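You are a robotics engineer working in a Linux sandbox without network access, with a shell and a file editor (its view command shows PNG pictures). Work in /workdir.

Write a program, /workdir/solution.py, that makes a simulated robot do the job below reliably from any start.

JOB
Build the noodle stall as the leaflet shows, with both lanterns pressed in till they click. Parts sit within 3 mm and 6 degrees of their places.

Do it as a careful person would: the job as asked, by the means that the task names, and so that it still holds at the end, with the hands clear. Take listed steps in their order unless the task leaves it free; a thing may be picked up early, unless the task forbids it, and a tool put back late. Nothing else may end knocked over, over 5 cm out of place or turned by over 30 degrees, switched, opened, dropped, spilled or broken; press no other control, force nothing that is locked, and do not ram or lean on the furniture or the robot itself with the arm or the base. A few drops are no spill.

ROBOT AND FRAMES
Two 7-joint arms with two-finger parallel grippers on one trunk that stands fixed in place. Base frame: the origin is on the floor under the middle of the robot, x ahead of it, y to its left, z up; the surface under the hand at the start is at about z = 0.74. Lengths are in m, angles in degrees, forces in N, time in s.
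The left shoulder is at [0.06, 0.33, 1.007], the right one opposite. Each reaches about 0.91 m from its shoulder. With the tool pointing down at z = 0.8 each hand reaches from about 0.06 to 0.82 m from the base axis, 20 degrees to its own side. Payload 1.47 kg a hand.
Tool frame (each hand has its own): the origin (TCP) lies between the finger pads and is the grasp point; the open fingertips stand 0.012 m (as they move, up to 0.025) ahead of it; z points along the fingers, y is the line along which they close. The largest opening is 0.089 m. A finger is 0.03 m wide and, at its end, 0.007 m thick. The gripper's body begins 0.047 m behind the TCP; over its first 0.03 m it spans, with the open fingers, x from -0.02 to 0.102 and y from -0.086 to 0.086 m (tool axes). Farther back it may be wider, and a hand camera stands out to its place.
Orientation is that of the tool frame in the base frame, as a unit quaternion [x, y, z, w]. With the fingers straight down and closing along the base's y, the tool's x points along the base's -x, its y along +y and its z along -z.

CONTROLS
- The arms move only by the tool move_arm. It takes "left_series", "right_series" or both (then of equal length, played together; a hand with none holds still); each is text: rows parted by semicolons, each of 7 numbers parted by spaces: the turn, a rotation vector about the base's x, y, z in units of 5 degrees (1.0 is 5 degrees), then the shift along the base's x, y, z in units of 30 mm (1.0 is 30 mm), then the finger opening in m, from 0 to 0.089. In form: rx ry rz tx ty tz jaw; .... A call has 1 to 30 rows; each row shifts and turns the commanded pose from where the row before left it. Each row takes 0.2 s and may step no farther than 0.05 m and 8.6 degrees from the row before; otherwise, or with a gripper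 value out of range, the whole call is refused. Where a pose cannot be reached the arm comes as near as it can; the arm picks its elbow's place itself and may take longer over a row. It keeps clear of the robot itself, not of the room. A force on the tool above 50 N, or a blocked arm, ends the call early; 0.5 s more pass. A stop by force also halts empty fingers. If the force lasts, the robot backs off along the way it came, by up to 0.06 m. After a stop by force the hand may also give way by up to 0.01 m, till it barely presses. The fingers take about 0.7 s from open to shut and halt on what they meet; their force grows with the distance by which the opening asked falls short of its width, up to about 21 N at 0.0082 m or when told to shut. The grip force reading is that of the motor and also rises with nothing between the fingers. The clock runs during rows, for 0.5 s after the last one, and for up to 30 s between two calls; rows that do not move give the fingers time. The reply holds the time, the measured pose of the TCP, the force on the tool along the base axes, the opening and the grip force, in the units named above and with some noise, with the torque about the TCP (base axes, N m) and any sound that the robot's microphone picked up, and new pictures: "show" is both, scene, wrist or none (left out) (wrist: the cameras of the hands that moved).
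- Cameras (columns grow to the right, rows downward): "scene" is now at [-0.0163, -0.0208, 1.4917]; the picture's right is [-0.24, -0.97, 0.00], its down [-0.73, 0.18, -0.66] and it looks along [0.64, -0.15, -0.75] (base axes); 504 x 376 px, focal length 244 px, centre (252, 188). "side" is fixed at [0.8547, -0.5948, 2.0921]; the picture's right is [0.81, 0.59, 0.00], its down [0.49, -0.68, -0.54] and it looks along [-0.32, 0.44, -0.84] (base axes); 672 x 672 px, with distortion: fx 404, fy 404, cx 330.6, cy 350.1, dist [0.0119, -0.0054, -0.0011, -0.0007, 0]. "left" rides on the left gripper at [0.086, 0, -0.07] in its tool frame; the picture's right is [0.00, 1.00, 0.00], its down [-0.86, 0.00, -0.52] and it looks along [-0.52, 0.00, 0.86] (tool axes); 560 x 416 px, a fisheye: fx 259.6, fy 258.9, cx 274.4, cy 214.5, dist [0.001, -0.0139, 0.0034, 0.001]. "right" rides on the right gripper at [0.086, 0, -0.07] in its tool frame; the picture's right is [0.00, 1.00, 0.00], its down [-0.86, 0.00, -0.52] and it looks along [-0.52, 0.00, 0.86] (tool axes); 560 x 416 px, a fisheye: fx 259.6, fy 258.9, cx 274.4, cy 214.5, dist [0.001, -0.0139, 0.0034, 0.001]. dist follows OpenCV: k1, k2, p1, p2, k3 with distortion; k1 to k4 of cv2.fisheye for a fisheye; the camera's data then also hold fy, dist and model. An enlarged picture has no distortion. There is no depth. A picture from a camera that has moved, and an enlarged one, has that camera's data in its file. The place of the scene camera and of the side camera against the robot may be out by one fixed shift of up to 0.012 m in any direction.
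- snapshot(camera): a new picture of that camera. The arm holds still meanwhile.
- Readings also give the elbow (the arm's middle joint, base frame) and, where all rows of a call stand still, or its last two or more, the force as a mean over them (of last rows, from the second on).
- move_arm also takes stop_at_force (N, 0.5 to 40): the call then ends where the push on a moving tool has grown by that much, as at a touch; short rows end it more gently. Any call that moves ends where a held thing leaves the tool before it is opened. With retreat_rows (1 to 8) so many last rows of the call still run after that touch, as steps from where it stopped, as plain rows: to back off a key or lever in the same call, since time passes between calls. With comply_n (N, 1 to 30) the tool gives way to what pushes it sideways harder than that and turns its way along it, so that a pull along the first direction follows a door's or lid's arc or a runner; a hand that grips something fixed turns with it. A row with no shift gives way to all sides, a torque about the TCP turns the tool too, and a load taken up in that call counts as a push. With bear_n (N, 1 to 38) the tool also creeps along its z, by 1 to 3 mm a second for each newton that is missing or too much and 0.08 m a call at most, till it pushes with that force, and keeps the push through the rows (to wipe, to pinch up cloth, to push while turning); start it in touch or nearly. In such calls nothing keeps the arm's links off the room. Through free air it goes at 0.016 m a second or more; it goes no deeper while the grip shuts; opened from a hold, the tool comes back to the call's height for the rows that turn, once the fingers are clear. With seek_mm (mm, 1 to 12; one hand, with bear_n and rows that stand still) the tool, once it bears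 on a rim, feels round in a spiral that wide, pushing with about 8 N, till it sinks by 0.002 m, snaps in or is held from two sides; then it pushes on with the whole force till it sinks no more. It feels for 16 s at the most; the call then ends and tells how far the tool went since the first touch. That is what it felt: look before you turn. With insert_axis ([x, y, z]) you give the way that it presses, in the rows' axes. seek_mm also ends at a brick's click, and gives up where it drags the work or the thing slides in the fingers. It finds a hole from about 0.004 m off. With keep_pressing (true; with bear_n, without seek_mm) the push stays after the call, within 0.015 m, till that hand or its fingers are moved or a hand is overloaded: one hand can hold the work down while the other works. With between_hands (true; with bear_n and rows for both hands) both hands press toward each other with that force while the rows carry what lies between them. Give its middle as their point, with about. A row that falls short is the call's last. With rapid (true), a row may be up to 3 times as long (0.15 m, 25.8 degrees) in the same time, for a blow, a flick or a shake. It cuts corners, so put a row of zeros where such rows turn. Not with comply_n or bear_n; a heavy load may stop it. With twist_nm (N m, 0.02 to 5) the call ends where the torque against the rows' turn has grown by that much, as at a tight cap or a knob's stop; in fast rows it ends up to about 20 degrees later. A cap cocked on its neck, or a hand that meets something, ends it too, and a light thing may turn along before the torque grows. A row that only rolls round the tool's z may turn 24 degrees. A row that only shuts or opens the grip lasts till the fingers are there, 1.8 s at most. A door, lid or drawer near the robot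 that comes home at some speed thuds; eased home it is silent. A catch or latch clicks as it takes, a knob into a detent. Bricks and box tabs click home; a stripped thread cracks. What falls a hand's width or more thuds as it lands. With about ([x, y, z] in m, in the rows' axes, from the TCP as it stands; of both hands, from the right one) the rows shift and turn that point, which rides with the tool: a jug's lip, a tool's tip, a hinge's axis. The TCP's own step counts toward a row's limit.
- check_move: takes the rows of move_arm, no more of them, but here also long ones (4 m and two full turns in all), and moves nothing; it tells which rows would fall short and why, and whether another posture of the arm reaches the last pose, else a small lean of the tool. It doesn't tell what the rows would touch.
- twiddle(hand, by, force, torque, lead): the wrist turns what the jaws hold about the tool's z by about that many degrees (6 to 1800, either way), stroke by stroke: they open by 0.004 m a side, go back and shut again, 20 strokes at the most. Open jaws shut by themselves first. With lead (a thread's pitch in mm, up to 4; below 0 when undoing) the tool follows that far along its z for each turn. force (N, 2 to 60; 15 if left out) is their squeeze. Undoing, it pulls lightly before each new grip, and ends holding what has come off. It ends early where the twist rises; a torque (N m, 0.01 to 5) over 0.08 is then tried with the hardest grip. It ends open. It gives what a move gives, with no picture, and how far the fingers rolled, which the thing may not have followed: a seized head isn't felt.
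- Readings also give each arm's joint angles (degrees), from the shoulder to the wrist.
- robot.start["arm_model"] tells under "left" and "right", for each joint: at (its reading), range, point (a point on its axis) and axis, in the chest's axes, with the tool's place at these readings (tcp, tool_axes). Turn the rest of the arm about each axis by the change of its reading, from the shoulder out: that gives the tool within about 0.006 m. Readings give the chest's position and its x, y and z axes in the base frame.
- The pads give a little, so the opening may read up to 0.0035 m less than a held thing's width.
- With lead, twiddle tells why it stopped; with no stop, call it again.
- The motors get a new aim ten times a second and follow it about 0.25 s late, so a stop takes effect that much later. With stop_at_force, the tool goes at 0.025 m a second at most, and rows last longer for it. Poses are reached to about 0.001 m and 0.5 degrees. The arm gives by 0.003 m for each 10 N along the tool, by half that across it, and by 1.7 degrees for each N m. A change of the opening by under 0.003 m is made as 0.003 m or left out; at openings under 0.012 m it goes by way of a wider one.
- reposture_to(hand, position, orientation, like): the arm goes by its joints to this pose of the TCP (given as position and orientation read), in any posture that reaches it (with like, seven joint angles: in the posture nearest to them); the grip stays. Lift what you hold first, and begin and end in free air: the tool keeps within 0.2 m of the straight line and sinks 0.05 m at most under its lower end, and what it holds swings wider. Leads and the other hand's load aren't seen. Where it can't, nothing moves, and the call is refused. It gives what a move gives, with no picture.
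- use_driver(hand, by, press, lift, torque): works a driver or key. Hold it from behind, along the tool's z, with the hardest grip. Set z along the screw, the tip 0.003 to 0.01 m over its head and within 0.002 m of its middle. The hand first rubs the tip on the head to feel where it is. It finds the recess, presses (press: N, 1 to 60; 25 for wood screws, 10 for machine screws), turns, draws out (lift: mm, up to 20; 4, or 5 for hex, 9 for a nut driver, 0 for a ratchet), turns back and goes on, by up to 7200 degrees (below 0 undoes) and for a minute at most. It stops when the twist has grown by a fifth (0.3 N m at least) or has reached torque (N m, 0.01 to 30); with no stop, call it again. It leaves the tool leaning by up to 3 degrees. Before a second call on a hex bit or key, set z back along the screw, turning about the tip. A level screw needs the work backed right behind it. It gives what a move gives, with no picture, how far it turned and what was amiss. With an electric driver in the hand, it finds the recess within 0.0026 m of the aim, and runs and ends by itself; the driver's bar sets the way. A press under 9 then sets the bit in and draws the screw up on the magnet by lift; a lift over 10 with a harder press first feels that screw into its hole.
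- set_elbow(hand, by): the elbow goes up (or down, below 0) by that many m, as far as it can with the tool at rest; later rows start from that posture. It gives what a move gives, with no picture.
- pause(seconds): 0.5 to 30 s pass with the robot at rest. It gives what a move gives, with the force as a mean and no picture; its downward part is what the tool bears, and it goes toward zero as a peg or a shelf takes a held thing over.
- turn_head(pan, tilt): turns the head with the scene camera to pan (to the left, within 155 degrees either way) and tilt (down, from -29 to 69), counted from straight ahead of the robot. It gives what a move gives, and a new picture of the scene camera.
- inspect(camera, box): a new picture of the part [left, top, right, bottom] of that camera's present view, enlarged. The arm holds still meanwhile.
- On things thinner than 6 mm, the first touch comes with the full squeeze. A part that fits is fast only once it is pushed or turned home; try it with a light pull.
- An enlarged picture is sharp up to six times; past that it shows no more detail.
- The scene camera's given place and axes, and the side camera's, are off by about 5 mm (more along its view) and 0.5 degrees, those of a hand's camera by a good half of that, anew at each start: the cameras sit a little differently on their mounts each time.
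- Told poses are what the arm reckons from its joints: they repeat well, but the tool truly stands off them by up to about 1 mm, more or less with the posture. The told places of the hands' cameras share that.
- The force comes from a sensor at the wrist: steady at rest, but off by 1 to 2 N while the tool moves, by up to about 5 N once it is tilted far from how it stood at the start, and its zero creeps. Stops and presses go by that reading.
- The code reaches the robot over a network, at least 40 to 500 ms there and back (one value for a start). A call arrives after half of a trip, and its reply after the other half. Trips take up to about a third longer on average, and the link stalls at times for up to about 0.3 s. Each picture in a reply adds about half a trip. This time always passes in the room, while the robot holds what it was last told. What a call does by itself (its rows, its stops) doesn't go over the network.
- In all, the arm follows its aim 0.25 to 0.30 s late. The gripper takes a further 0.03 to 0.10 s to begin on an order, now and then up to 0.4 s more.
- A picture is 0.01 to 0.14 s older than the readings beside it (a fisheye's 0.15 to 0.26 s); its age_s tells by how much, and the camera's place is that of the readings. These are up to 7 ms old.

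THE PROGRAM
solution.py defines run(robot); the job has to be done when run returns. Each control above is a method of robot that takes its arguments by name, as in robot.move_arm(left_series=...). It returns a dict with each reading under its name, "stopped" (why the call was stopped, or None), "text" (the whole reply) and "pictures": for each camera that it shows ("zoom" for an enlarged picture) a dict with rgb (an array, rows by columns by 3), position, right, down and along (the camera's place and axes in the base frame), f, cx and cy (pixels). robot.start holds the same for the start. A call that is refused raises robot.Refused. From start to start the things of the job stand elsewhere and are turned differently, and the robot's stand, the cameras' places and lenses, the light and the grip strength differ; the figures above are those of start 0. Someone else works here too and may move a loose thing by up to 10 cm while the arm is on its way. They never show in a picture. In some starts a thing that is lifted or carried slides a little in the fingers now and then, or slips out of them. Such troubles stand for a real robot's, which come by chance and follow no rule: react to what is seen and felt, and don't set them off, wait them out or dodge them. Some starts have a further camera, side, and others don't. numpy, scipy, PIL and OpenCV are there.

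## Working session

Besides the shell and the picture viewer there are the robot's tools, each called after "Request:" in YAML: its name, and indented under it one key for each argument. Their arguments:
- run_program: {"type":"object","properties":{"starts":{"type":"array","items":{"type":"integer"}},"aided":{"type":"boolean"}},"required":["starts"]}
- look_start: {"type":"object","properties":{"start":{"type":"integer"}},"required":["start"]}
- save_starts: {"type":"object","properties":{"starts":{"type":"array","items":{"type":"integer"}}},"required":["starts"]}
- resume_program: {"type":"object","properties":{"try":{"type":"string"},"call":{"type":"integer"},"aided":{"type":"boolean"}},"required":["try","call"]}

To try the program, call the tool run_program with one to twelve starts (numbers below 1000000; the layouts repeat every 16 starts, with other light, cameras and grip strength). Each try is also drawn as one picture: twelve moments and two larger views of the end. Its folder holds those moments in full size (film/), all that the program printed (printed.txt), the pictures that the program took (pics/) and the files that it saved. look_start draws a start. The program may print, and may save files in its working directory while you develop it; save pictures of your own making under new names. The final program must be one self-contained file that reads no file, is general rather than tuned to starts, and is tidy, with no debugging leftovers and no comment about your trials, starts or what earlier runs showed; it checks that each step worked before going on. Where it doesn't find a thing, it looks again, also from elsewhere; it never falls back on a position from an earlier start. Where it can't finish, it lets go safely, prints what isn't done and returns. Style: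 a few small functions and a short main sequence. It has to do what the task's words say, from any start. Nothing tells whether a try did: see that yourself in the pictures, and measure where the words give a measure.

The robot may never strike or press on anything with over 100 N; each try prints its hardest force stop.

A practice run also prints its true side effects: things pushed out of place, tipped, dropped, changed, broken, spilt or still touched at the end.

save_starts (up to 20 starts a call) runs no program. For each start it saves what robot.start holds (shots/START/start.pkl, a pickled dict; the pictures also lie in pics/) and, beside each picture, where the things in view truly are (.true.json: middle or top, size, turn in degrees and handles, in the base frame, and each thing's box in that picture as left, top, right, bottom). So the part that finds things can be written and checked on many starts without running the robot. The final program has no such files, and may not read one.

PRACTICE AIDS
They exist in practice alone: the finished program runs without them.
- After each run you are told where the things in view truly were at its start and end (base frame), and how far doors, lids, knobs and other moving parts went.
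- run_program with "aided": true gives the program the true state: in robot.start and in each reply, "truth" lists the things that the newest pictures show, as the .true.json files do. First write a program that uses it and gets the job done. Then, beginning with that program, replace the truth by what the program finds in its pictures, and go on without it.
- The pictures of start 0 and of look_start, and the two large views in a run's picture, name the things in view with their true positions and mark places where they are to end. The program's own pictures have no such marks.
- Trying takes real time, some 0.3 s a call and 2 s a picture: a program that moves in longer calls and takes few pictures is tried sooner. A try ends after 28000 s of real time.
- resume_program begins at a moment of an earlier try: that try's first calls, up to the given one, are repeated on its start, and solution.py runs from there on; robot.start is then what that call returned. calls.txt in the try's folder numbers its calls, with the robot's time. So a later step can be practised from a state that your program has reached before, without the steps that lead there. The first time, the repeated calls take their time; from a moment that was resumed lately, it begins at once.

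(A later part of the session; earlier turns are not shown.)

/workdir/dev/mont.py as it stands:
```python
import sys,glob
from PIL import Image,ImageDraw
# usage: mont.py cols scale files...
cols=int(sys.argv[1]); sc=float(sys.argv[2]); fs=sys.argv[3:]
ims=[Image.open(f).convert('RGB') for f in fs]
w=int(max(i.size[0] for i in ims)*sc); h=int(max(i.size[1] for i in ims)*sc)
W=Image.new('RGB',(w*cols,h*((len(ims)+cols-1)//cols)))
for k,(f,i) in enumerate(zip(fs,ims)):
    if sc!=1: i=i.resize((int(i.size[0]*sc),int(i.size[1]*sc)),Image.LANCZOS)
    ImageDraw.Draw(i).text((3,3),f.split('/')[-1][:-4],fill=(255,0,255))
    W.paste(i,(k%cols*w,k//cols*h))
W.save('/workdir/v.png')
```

View /workdir/v.png

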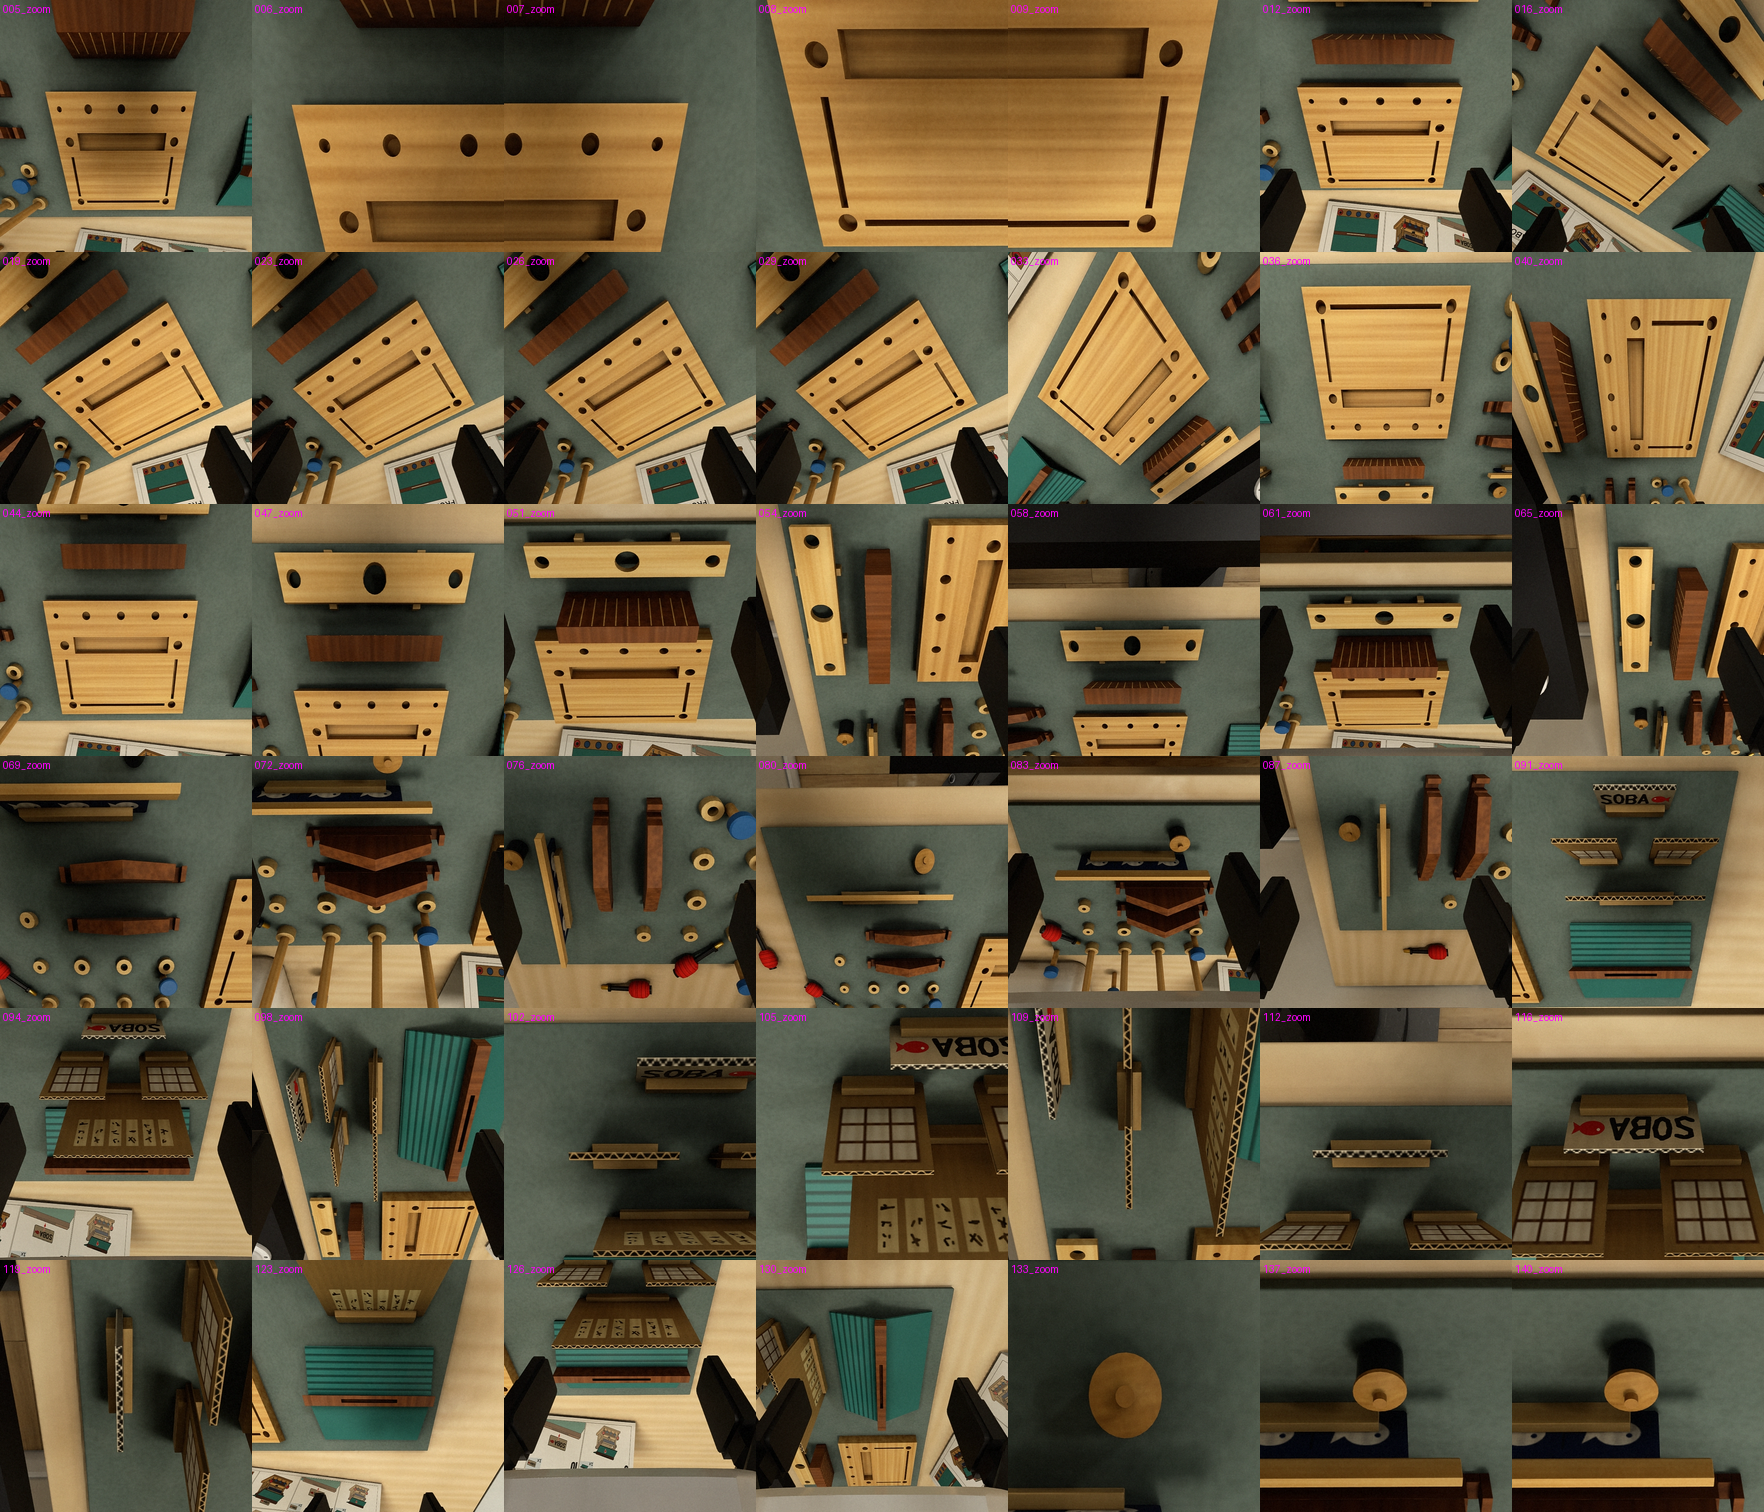

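```bash
cd /workdir; python3 - <<'E'
import pickle,numpy as np
s=pickle.load(open('shots/0/start.pkl','rb'))
for k,v in s.items():
    if k=='pictures':
        for c,p in v.items(): print(c,{a:b for a,b in p.items() if a!='rgb'})
    elif k in('text',): print(v)
    else: print(k,v)
E
head -20 truth_all.txt
```

```text
stopped None
clock: 0.0
left_position: [0.3756, 0.1121, 1.0883]
left_orientation: [0.0, 1.0, 0.001, 0.0]
left_contact_force: [0.0, 0.0, 0.0]
left_wrist_torque: [0.0, 0.0, 0.0]
left_gripper_width: 0.0887
left_gripper_force: 0.1
left_joint angles: [60.4, -19.8, -21.1, 115.4, -7.1, 83.3, -138.6]
left_elbow: [0.0499, 0.385, 1.2991]
right_position: [0.3818, -0.2604, 1.0769]
right_orientation: [-0.001, 1.0, 0.001, 0.0]
right_contact_force: [0.0, 0.0, 0.0]
right_wrist_torque: [0.0, 0.0, 0.0]
right_gripper_width: 0.0887
right_gripper_force: 0.1
right_joint angles: [73.8, -44.0, -41.0, 124.3, -27.0, 91.5, -139.1]
right_elbow: [0.0451, -0.5081, 1.245]
chest position: [-0.0, 0.0001, 1.0071]
chest axes: [[1.0, 0.0004, 0.0], [-0.0004, 1.0, 0.0], [0.0, 0.0, 1.0]]
head pan, tilt: [-13.6, 49.0]
clock 0.0
left_position [0.3756, 0.1121, 1.0883]
left_orientation [0.0, 1.0, 0.001, 0.0]
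left_contact_force [0.0, 0.0, 0.0]
left_wrist_torque [0.0, 0.0, 0.0]
left_gripper_width 0.0887
left_gripper_force 0.1
left_joint angles [60.4, -19.8, -21.1, 115.4, -7.1, 83.3, -138.6]
left_elbow [0.0499, 0.385, 1.2991]
right_position [0.3818, -0.2604, 1.0769]
right_orientation [-0.001, 1.0, 0.001, 0.0]
right_contact_force [0.0, 0.0, 0.0]
right_wrist_torque [0.0, 0.0, 0.0]
right_gripper_width 0.0887
right_gripper_force 0.1
right_joint angles [73.8, -44.0, -41.0, 124.3, -27.0, 91.5, -139.1]
right_elbow [0.0451, -0.5081, 1.245]
chest position [-0.0, 0.0001, 1.0071]
chest axes [[1.0, 0.0004, 0.0], [-0.0004, 1.0, 0.0], [0.0, 0.0, 1.0]]
head pan, tilt [-13.6, 49.0]
scene {'position': array([-0.0163, -0.0208,  1.4917]), 'right': array([-0.2355, -0.9719,  0.    ]), 'down': array([-0.7336,  0.1778, -0.6559]), 'along': array([ 0.6375, -0.1545, -0.7548]), 'f': 243.5, 'cx': 252.0, 'cy': 188.0, 'age_s': 0.091}
right {'position': array([ 0.2962, -0.2605,  1.1468]), 'right': array([-0.0014,  1.    ,  0.0027]), 'down': array([ 8.566e-01, -2.000e-04,  5.160e-01]), 'along': array([ 0.516 ,  0.003 , -0.8566]), 'f': 259.6, 'cx': 274.4, 'cy': 214.5, 'fy': 258.9, 'dist': array([ 0.001 , -0.0139,  0.0034,  0.001 ]), 'model': 'fisheye', 'age_s': 0.242}
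left {'position': array([0.2893, 0.1112, 1.1585]), 'right': array([-2.0e-04,  1.0e+00,  1.6e-03]), 'down': array([ 8.564e-01, -7.000e-04,  5.162e-01]), 'along': array([ 0.5162,  0.0015, -0.8564]), 'f': 259.6, 'cx': 274.4, 'cy': 214.5, 'fy': 258.9, 'dist': array([ 0.001 , -0.0139,  0.0034,  0.001 ]), 'model': 'fisheye', 'age_s': 0.226}
side {'position': array([ 0.8547, -0.5948,  2.0921]), 'right': array([0.8091, 0.5877, 0.    ]), 'down': array([ 0.4936, -0.6795, -0.5428]), 'along': array([-0.319 ,  0.4392, -0.8399]), 'f': 404.0, 'cx': 330.6, 'cy': 350.1, 'fy': 404.0, 'dist': array([ 0.0119, -0.0054, -0.0011, -0.0007,  0.    ]), 'model': 'radial', 'age_s': 0.103}
arm_model {'left': {'at': [60.42, -19.76, -21.05, 115.37, -7.07, 83.28, -138.64], 'range': [[-175.0, 175.0], [-116.0, 118.0], [-175.0, 175.0], [-3.0, 181.0], [-175.0, 175.0], [-95.0, 178.0], [-175.0, 175.0]], 'point': [[0.06, 0.33, 0.0], [0.06, 0.33, 0.0], [0.0111, 0.4161, 0.2758], [0.0503, 0.3853, 0.2923], [0.3187, 0.1618, 0.3282], [0.3187, 0.1618, 0.3282], [0.3757, 0.1117, 0.2311]], 'axis': [[0.0, 0.0, -1.0], [0.8696, 0.4937, 0.0], [0.1669, -0.294, -0.9411], [0.6447, 0.7547, -0.1214], [-0.7456, 0.6559, 0.1182], [0.6606, 0.7508, 0.0007], [0.0003, -0.0013, 1.0]], 'slides': [False, False, False, False, False, False, False], 'tcp': [0.3757, 0.1119, 0.0813], 'tool_axes': [[-1.0, -0.0003, 0.0003], [-0.0003, 1.0, 0.0013], [-0.0003, 0.0013, -1.0]]}, 'right': {'at': [73.84, -44.04, -41.01, 124.35, -27.04, 91.51, -139.07], 'range': [[-175.0, 175.0], [-116.0, 118.0], [-175.0, 175.0], [-3.0, 181.0], [-175.0, 175.0], [-95.0, 178.0], [-175.0, 175.0]], 'point': [[0.06, -0.33, 0.0], [0.06, -0.33, 0.0], [0.0033, -0.5256, 0.2106], [0.0443, -0.5079, 0.2382], [0.3244, -0.3111, 0.3165], [0.3244, -0.3111, 0.3165], [0.3817, -0.261, 0.2196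]], 'axis': [[0.0, 0.0, 1.0], [-0.9605, 0.2783, 0.0], [-0.1935, -0.6677, 0.7189], [-0.5934, 0.6631, 0.4562], [0.7542, 0.6561, 0.0275], [-0.6564, 0.7545, 0.002], [-0.0004, 0.0022, -1.0]], 'slides': [False, False, False, False, False, False, False], 'tcp': [0.3817, -0.2607, 0.0698], 'tool_axes': [[-1.0, -0.0017, 0.0004], [-0.0017, 1.0, 0.0022], [-0.0004, 0.0022, -1.0]]}}
START 0 ['scene', 'right', 'left', 'side'] [0.3756, 0.1121, 1.0883] [0.3818, -0.2604, 1.0769] [-13.6, 49.0] [-0.0, 0.0001, 1.0071]
    counter block [0.541, -0.13, 0.775] [0.132, 0.022, 0.052] 89.0 0 [0.749, 0.801] 
    counter plank [0.465, -0.152, 0.762] [0.188, 0.036, 0.007] -90.0 0 [0.759, 0.766] 
    gable beam [0.448, -0.363, 0.774] [0.014, 0.138, 0.051] -26.0 0 [0.749, 0.8] 
    gable beam [0.596, -0.364, 0.774] [0.014, 0.138, 0.051] 151.0 0 [0.749, 0.8] 
    menu wall [0.56, 0.143, 0.803] [0.136, 0.004, 0.108] -90.0 0 [0.749, 0.857] 
    noodle pot [0.417, -0.136, 0.755] [0.024, 0.024, 0.031] 30.0 0 [0.74, 0.771] 
    peg stool [0.553, -0.587, 0.761] [0.024, 0.024, 0.042] -111.0 0 [0.74, 0.782] 
    peg stool [0.672, -0.404, 0.77] [0.024, 0.024, 0.042] -91.0 0 [0.749, 0.791] 
    peg stool [0.778, -0.344, 0.761] [0.024, 0.024, 0.042] -42.0 0 [0.74, 0.782] 
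    shop curtain [0.512, -0.427, 0.77] [0.186, 0.006, 0.042] -90.0 0 [0.749, 0.791] 
    stall post [0.73, -0.502, 0.817] [0.012, 0.012, 0.136] -90.0 0 [0.749, 0.885] 
    stall post [0.73, -0.442, 0.817] [0.012, 0.012, 0.136] -90.0 0 [0.749, 0.885] 
    stall post [0.73, -0.382, 0.817] [0.012, 0.012, 0.136] -90.0 0 [0.749, 0.885] 
    stall post [0.73, -0.322, 0.817] [0.012, 0.012, 0.136] -90.0 0 [0.749, 0.885] 
    window wall [0.512, 0.093, 0.788] [0.064, 0.004, 0.078] -90.0 0 [0.749, 0.827] 
    window wall [0.512, 0.193, 0.788] [0.064, 0.004, 0.078] -90.0 0 [0.749, 0.827] 
START 1 ['scene', 'right', 'left', 'side'] [0.4433, 0.1336, 1.014] [0.5558, -0.3433, 1.0115] [-4.1, 51.2] [0.0001, 0.0001, 1.0072]
    counter block [0.407, -0.11, 0.775] [0.132, 0.022, 0.052] -89.0 0 [0.749, 0.801] 
    counter plank [0.365, -0.052, 0.762] [0.188, 0.036, 0.007] -90.0 0 [0.759, 0.766] 
```

```bash
cd /workdir; python3 - <<'E'
import pickle,numpy as np
for i in range(16):
    s=pickle.load(open(f'shots/{i}/start.pkl','rb'))
    sc=s['pictures']['scene']
    print(i,np.round(np.array(s['left_position'])*1000).astype(int),np.round(s['left_joint angles']).astype(int),np.round(np.array(s['right_position'])*1000).astype(int),np.round(s['right_joint angles']).astype(int),np.round(s['right_orientation'],1),sc['f'],'dist' in sc, sc['rgb'].shape[:2])
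E
python3 dev/mont.py 3 0.95 shots/{2,5,6,1,4,12}/pics/000_side.png
```

```text
0 [ 376  112 1088] [  60  -20  -21  115   -7   83 -139] [ 382 -260 1077] [  74  -44  -41  124  -27   92 -139] [-0.  1.  0.  0.] 243.5 False (376, 504)
1 [ 443  134 1014] [  42   -9  -14  119   -2   70 -151] [ 556 -343 1012] [ 104  -35  -87  103  -35   81 -156] [0. 1. 0. 0.] 223.9 False (376, 504)
2 [ 420  194 1055] [  38  -19  -15  121   -5   78 -155] [ 416 -203 1016] [  80  -32  -49  127  -24   77 -138] [-0.  1.  0. -0.] 218.8 False (376, 504)
3 [ 388   56 1059] [  36  -10    3  113    1   77 -141] [ 401 -230 1038] [  77  -38  -46  127  -27   83 -138] [0. 1. 0. 0.] 244.9 False (376, 504)
4 [448 117 997] [  27   -6    2  119    0   67 -151] [ 489 -326  997] [  78  -28  -66  121  -26   73 -158] [-0.  1.  0.  0.] 216.2 False (376, 504)
5 [ 462   32 1003] [  25    5   12  106   -1   70 -143] [ 432 -473 1053] [-72 -22  42 119  15  79 145] [-0.  1.  0.  0.] 220.1 False (376, 504)
6 [ 390   32 1056] [  33   -7    9  110    1   77 -139] [ 280 -665 1022] [-38 -16 -16 123  -4  72 127] [0. 1. 0. 0.] 192.4 False (376, 504)
7 [ 446  124 1002] [  40   -8  -12  119   -2   68 -150] [ 443 -286 1027] [  66  -30  -48  124  -22   78 -153] [0. 1. 0. 0.] 211.2 False (376, 504)
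8 [ 379   99 1076] [  51  -17  -12  116   -4   81 -141] [ 394 -242 1064] [  76  -40  -43  124  -26   88 -139] [-0.  1. -0.  0.] 217.0 False (376, 504)
9 [460  48 989] [  27    3    9  110   -1   67 -144] [ 221 -576 1073] [-55 -36  -2 132  -1  84 124] [0. 1. 0. 0.] 233.9 False (376, 504)
10 [ 496   -6 1026] [  21   15   19   89   -5   76 -139] [ 429 -476 1061] [-65 -21  36 118  12  79 147] [0. 1. 0. 0.] 200.8 False (376, 504)
11 [ 463    4 1036] [  26    8   14   96   -2   76 -140] [ 249 -683 1051] [-70 -15   7 119   2  76 116] [0. 1. 0. 0.] 235.5 False (376, 504)
12 [ 391   34 1059] [  37   -7    4  110    0   78 -138] [ 283 -662  997] [-92 -17  32 127  10  68 116] [-0.  1.  0.  0.] 253.9 False (376, 504)
13 [ 500   29 1057] [  14   12   23   89   -5   80 -142] [ 375 -270 1089] [  73  -46  -40  123  -27   94 -139] [-0.  1.  0.  0.] 209.0 False (376, 504)
14 [ 458   70 1014] [  29    0    4  110    0   71 -147] [ 364 -286 1099] [  57  -41  -31  124  -20   93 -149] [0. 1. 0. 0.] 207.4 False (376, 504)
15 [436 155 995] [  40  -12  -13  124   -3   67 -152] [ 521 -236  992] [ -74   25   97  112  -26   72 -148] [0. 1. 0. 0.] 252.5 False (376, 504)
```

View /workdir/v.png

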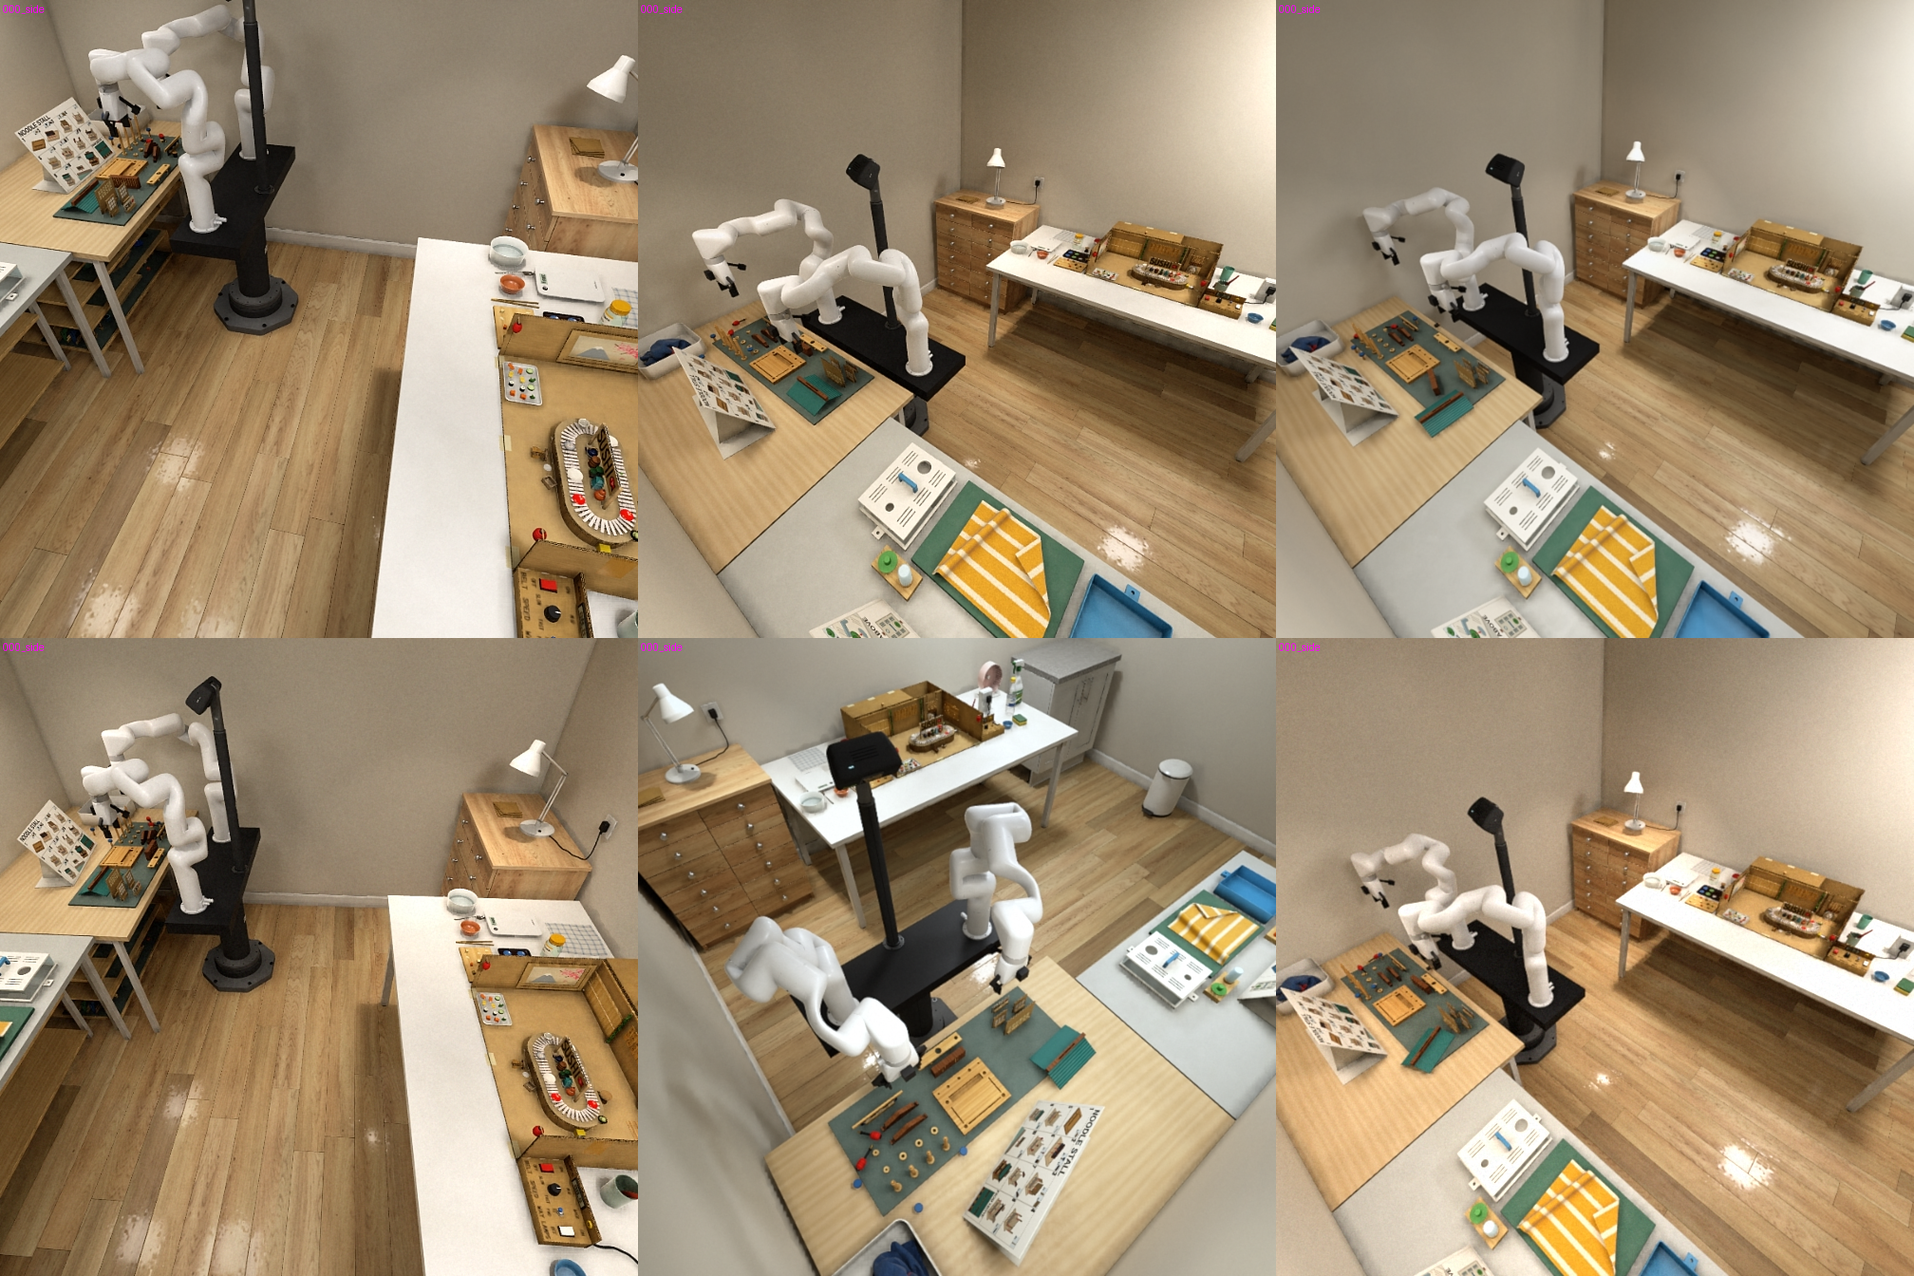

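```bash
cd /workdir; cat > dev/m6.py <<'E'
import pickle,numpy as np,cv2
from PIL import Image
PL=[(465,-152),(365,-52),(415,-2),(315,-52),(415,-152),(265,-202),(365,-152),(415,-102),(415,-102),(365,-102),(265,-202),(365,-202),(365,-152),(415,-152),(315,-102),(415,-52)]
def ortho(i,cam,z,s=0.4):
    p=pickle.load(open(f'shots/{i}/start.pkl','rb'))['pictures'][cam]
    b=np.array(PL[i])+(210,-5)
    X,Y=np.meshgrid(np.arange(600,-400,-1/s),np.arange(300,-900,-1/s),indexing='ij')
    P=np.stack([X+b[0],Y+b[1],X*0+z],-1)-p['position']*1000
    c=P@np.c_[p['right'],p['down'],p['along']]
    u=(c[...,:2]/c[...,2:]*p['f']+[p['cx']-.5,p['cy']-.5]).astype(np.float32)
    im=cv2.remap(p['rgb'],u[...,0],u[...,1],cv2.INTER_CUBIC)
    for x in range(-400,600,100):
        for y in range(-900,300,100):
            cv2.drawMarker(im,(int((300-y)*s),int((600-x)*s)),(0,255,255) if x and y else (255,0,255),cv2.MARKER_CROSS,5)
    cv2.putText(im,f'{i} {cam} {z}',(5,15),0,.5,(255,0,0))
    return im
L=[(1,'scene',740),(4,'side',740),(6,'scene',740),(9,'scene',740),(11,'scene',740),(12,'scene',740),(0,'side',740),(15,'scene',740),(5,'side',0),(1,'side',0),(4,'side',820),(0,'side',820)]
ims=[ortho(*a) for a in L]
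Image.fromarray(np.concatenate([np.concatenate(ims[i:i+4],1) for i in range(0,12,4)])).save('v.png')
E
python3 dev/m6.py
```

```text
(no output)
```

View /workdir/v.png

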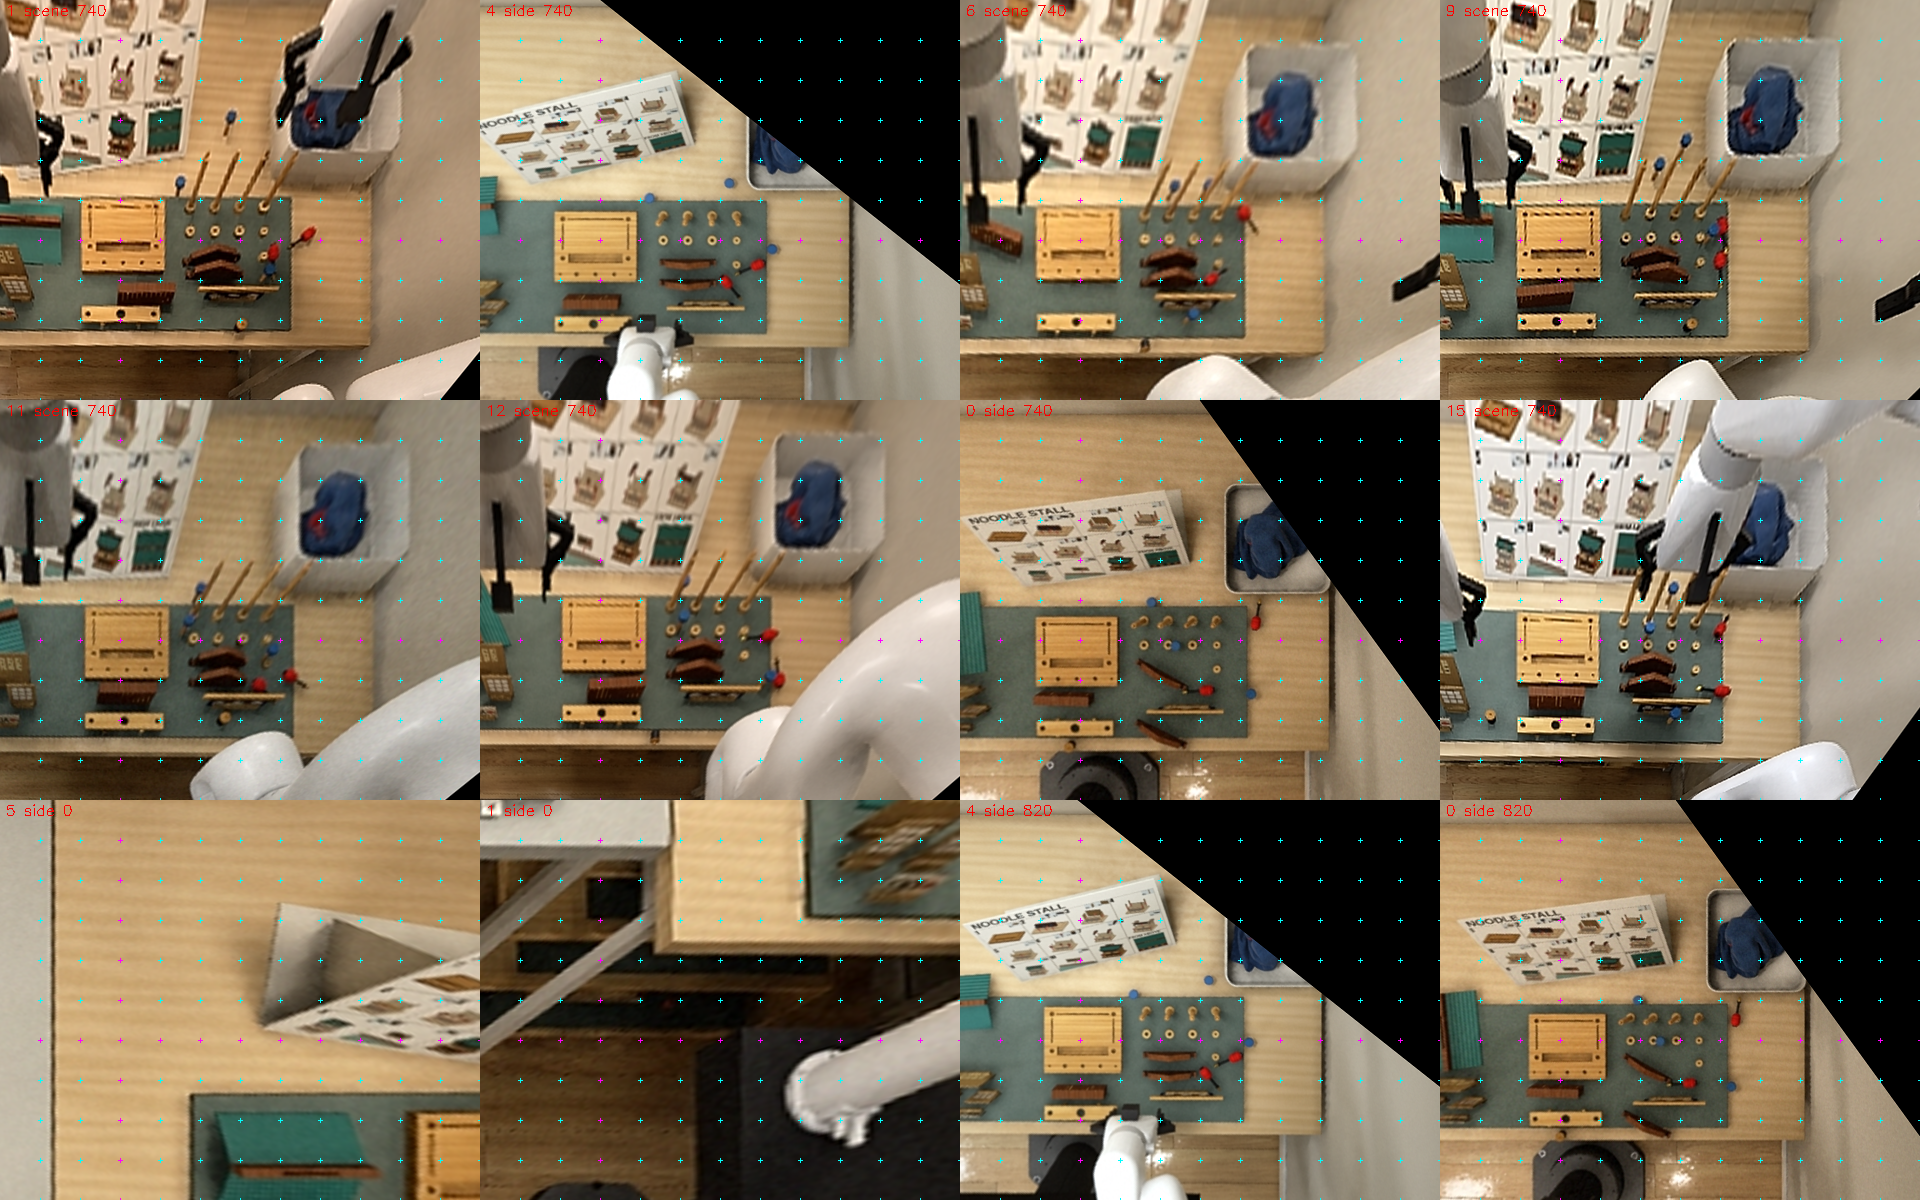

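```bash
cd /workdir; cat > dev/m7.py <<'E'
import pickle,numpy as np,cv2
PL=[(465,-152),(365,-52),(415,-2),(315,-52),(415,-152),(265,-202),(365,-152),(415,-102),(415,-102),(365,-102),(265,-202),(365,-202),(365,-152),(415,-152),(315,-102),(415,-52)]
def proj(p,P):
    c=(P-p['position']*1000)@np.c_[p['right'],p['down'],p['along']]
    r=np.hypot(c[:,0],c[:,1])
    k=np.arctan2(r,c[:,2])/r if p.get('model')=='fisheye' else 1/c[:,2]
    return c[:,:2]*k[:,None]*p['f']+[p['cx'],p['cy']]
def col(p,b,x,y,z):
    X,Y=np.meshgrid(np.linspace(*x,8),np.linspace(*y,8)); u=proj(p,np.c_[X.ravel()+b[0],Y.ravel()+b[1],np.full(64,767+z)]).astype(int)
    h,w=p['rgb'].shape[:2]; ok=(u>=0).all(1)&(u[:,0]<w)&(u[:,1]<h)
    if ok.sum()<30: return '      -         '
    c=np.median(p['rgb'][u[ok,1],u[ok,0]].astype(float),0)+2
    return '%5.2f %5.2f %3d|'%(np.log(c[0]/c[1]),np.log(c[2]/c[1]),c[1])
for i in range(16):
    s=pickle.load(open(f'shots/{i}/start.pkl','rb')); b=np.array(PL[i])+(210,-5)
    print('%2d'%i,'  '.join(col(s['pictures'][c],b,(-20,30),(-60,60),0)+col(s['pictures'][c],b,(-220,-40),(115,140),-18)+col(s['pictures'][c],b,(100,125),(-80,150),-27) for c in('scene','left','right')))
E
python3 dev/m7.py
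```

```text
 0  0.31 -0.61 157|-0.05 -0.15 103| 0.19 -0.30 163|   0.32 -0.80  54|-0.10 -0.14 105| 0.17 -0.31 153|   0.35 -0.67 151|-0.02 -0.17 101| 0.20 -0.34 182|
 1  0.34 -0.63 166|-0.02 -0.19 108| 0.22 -0.37 190|   0.28 -0.62 164|-0.07 -0.15 108| 0.16 -0.32 193|   0.28 -0.57 183|-0.09 -0.12 121| 0.14 -0.27 218|
 2  0.25 -0.56 186| 0.09 -0.31  95| 0.15 -0.27 185|   0.25 -0.58 170| 0.18 -0.47  82| 0.10 -0.22 155|   0.28 -0.61 166| 0.45 -0.29  31| 0.20 -0.39  66|
 3  0.27 -0.62 176|-0.10 -0.15 113| 0.13 -0.30 210|   0.29 -0.63 140|-0.06 -0.15  91| 0.16 -0.31 167|   0.27 -0.60 158|-0.10 -0.14 104| 0.14 -0.31 185|
 4  0.25 -0.58 164|-0.11 -0.12 106| 0.21 -0.43 170|   0.26 -0.60 175|-0.09 -0.13 116| 0.11 -0.30 197|   0.27 -0.59 184|-0.06 -0.14 120| 0.15 -0.29 209|
 5  0.31 -0.64 144|-0.06 -0.18  89| 0.17 -0.32 163|   0.28 -0.62 170|-0.11 -0.14 110| 0.14 -0.29 201|   0.29 -0.67 150|-0.07 -0.16  96| 0.15 -0.34 175|
 6  0.28 -0.59 186|-0.05 -0.14 115| 0.15 -0.29 220|   0.24 -0.55 188|-0.11 -0.08 121| 0.11 -0.24 226|   0.24 -0.56 189|-0.09 -0.12 123| 0.12 -0.26 227|
 7  0.27 -0.60 174|-0.08 -0.16  89| 0.14 -0.30 200|   0.27 -0.61 171| 0.06 -0.14  95| 0.13 -0.28 202|   0.26 -0.57 167|-0.06 -0.13  88| 0.14 -0.27 192|
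 8  0.28 -0.58 175|-0.06 -0.15 115| 0.17 -0.30 191|   0.28 -0.60 162|-0.09 -0.11 113| 0.14 -0.28 190|   0.26 -0.58 179|-0.09 -0.13 119| 0.13 -0.29 204|
 9  0.29 -0.60 170|-0.11 -0.12 107| 0.17 -0.30 186|   0.28 -0.62 137|-0.13 -0.12  91| 0.14 -0.30 161|   0.28 -0.57 185|-0.03 -0.13 108| 0.15 -0.29 205|
10  0.27 -0.53 173|-0.09 -0.10 105| 0.14 -0.26 192|   0.20 -0.54 176|-0.18 -0.08 113| 0.05 -0.22 212|   0.27 -0.61 159|-0.07 -0.15  99| 0.13 -0.29 191|
11  0.29 -0.59 143|-0.13 -0.11  93| 0.15 -0.29 173|   0.28 -0.61 136|-0.15 -0.11  91| 0.12 -0.28 171|   0.31 -0.61 157|-0.07 -0.22 101| 0.17 -0.33 196|
12  0.32 -0.61 158|-0.04 -0.15 103| 0.28 -0.42 163|   0.29 -0.61 152|-0.10 -0.12 101| 0.13 -0.29 186|   0.27 -0.60 160|-0.01 -0.17 101| 0.14 -0.30 191|
13  0.29 -0.62 160|-0.10 -0.13 103| 0.16 -0.31 175|   0.33 -0.65 144|-0.09 -0.14  97| 0.17 -0.32 172|   0.33 -0.65 143|-0.07 -0.16  95| 0.20 -0.34 157|
14  0.28 -0.61 168|-0.08 -0.16  87| 0.15 -0.27 168|   0.28 -0.61 131|-0.12 -0.14  80| 0.13 -0.29 135|   0.30 -0.62 148|-0.08 -0.17  87| 0.15 -0.27 153|
15  0.21 -0.48 194|-0.12 -0.06 124| 0.09 -0.20 216|   0.28 -0.58 188|-0.06 -0.12 128| 0.15 -0.28 220|   0.23 -0.56 171|-0.11 -0.11 114| 0.11 -0.25 200|
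```

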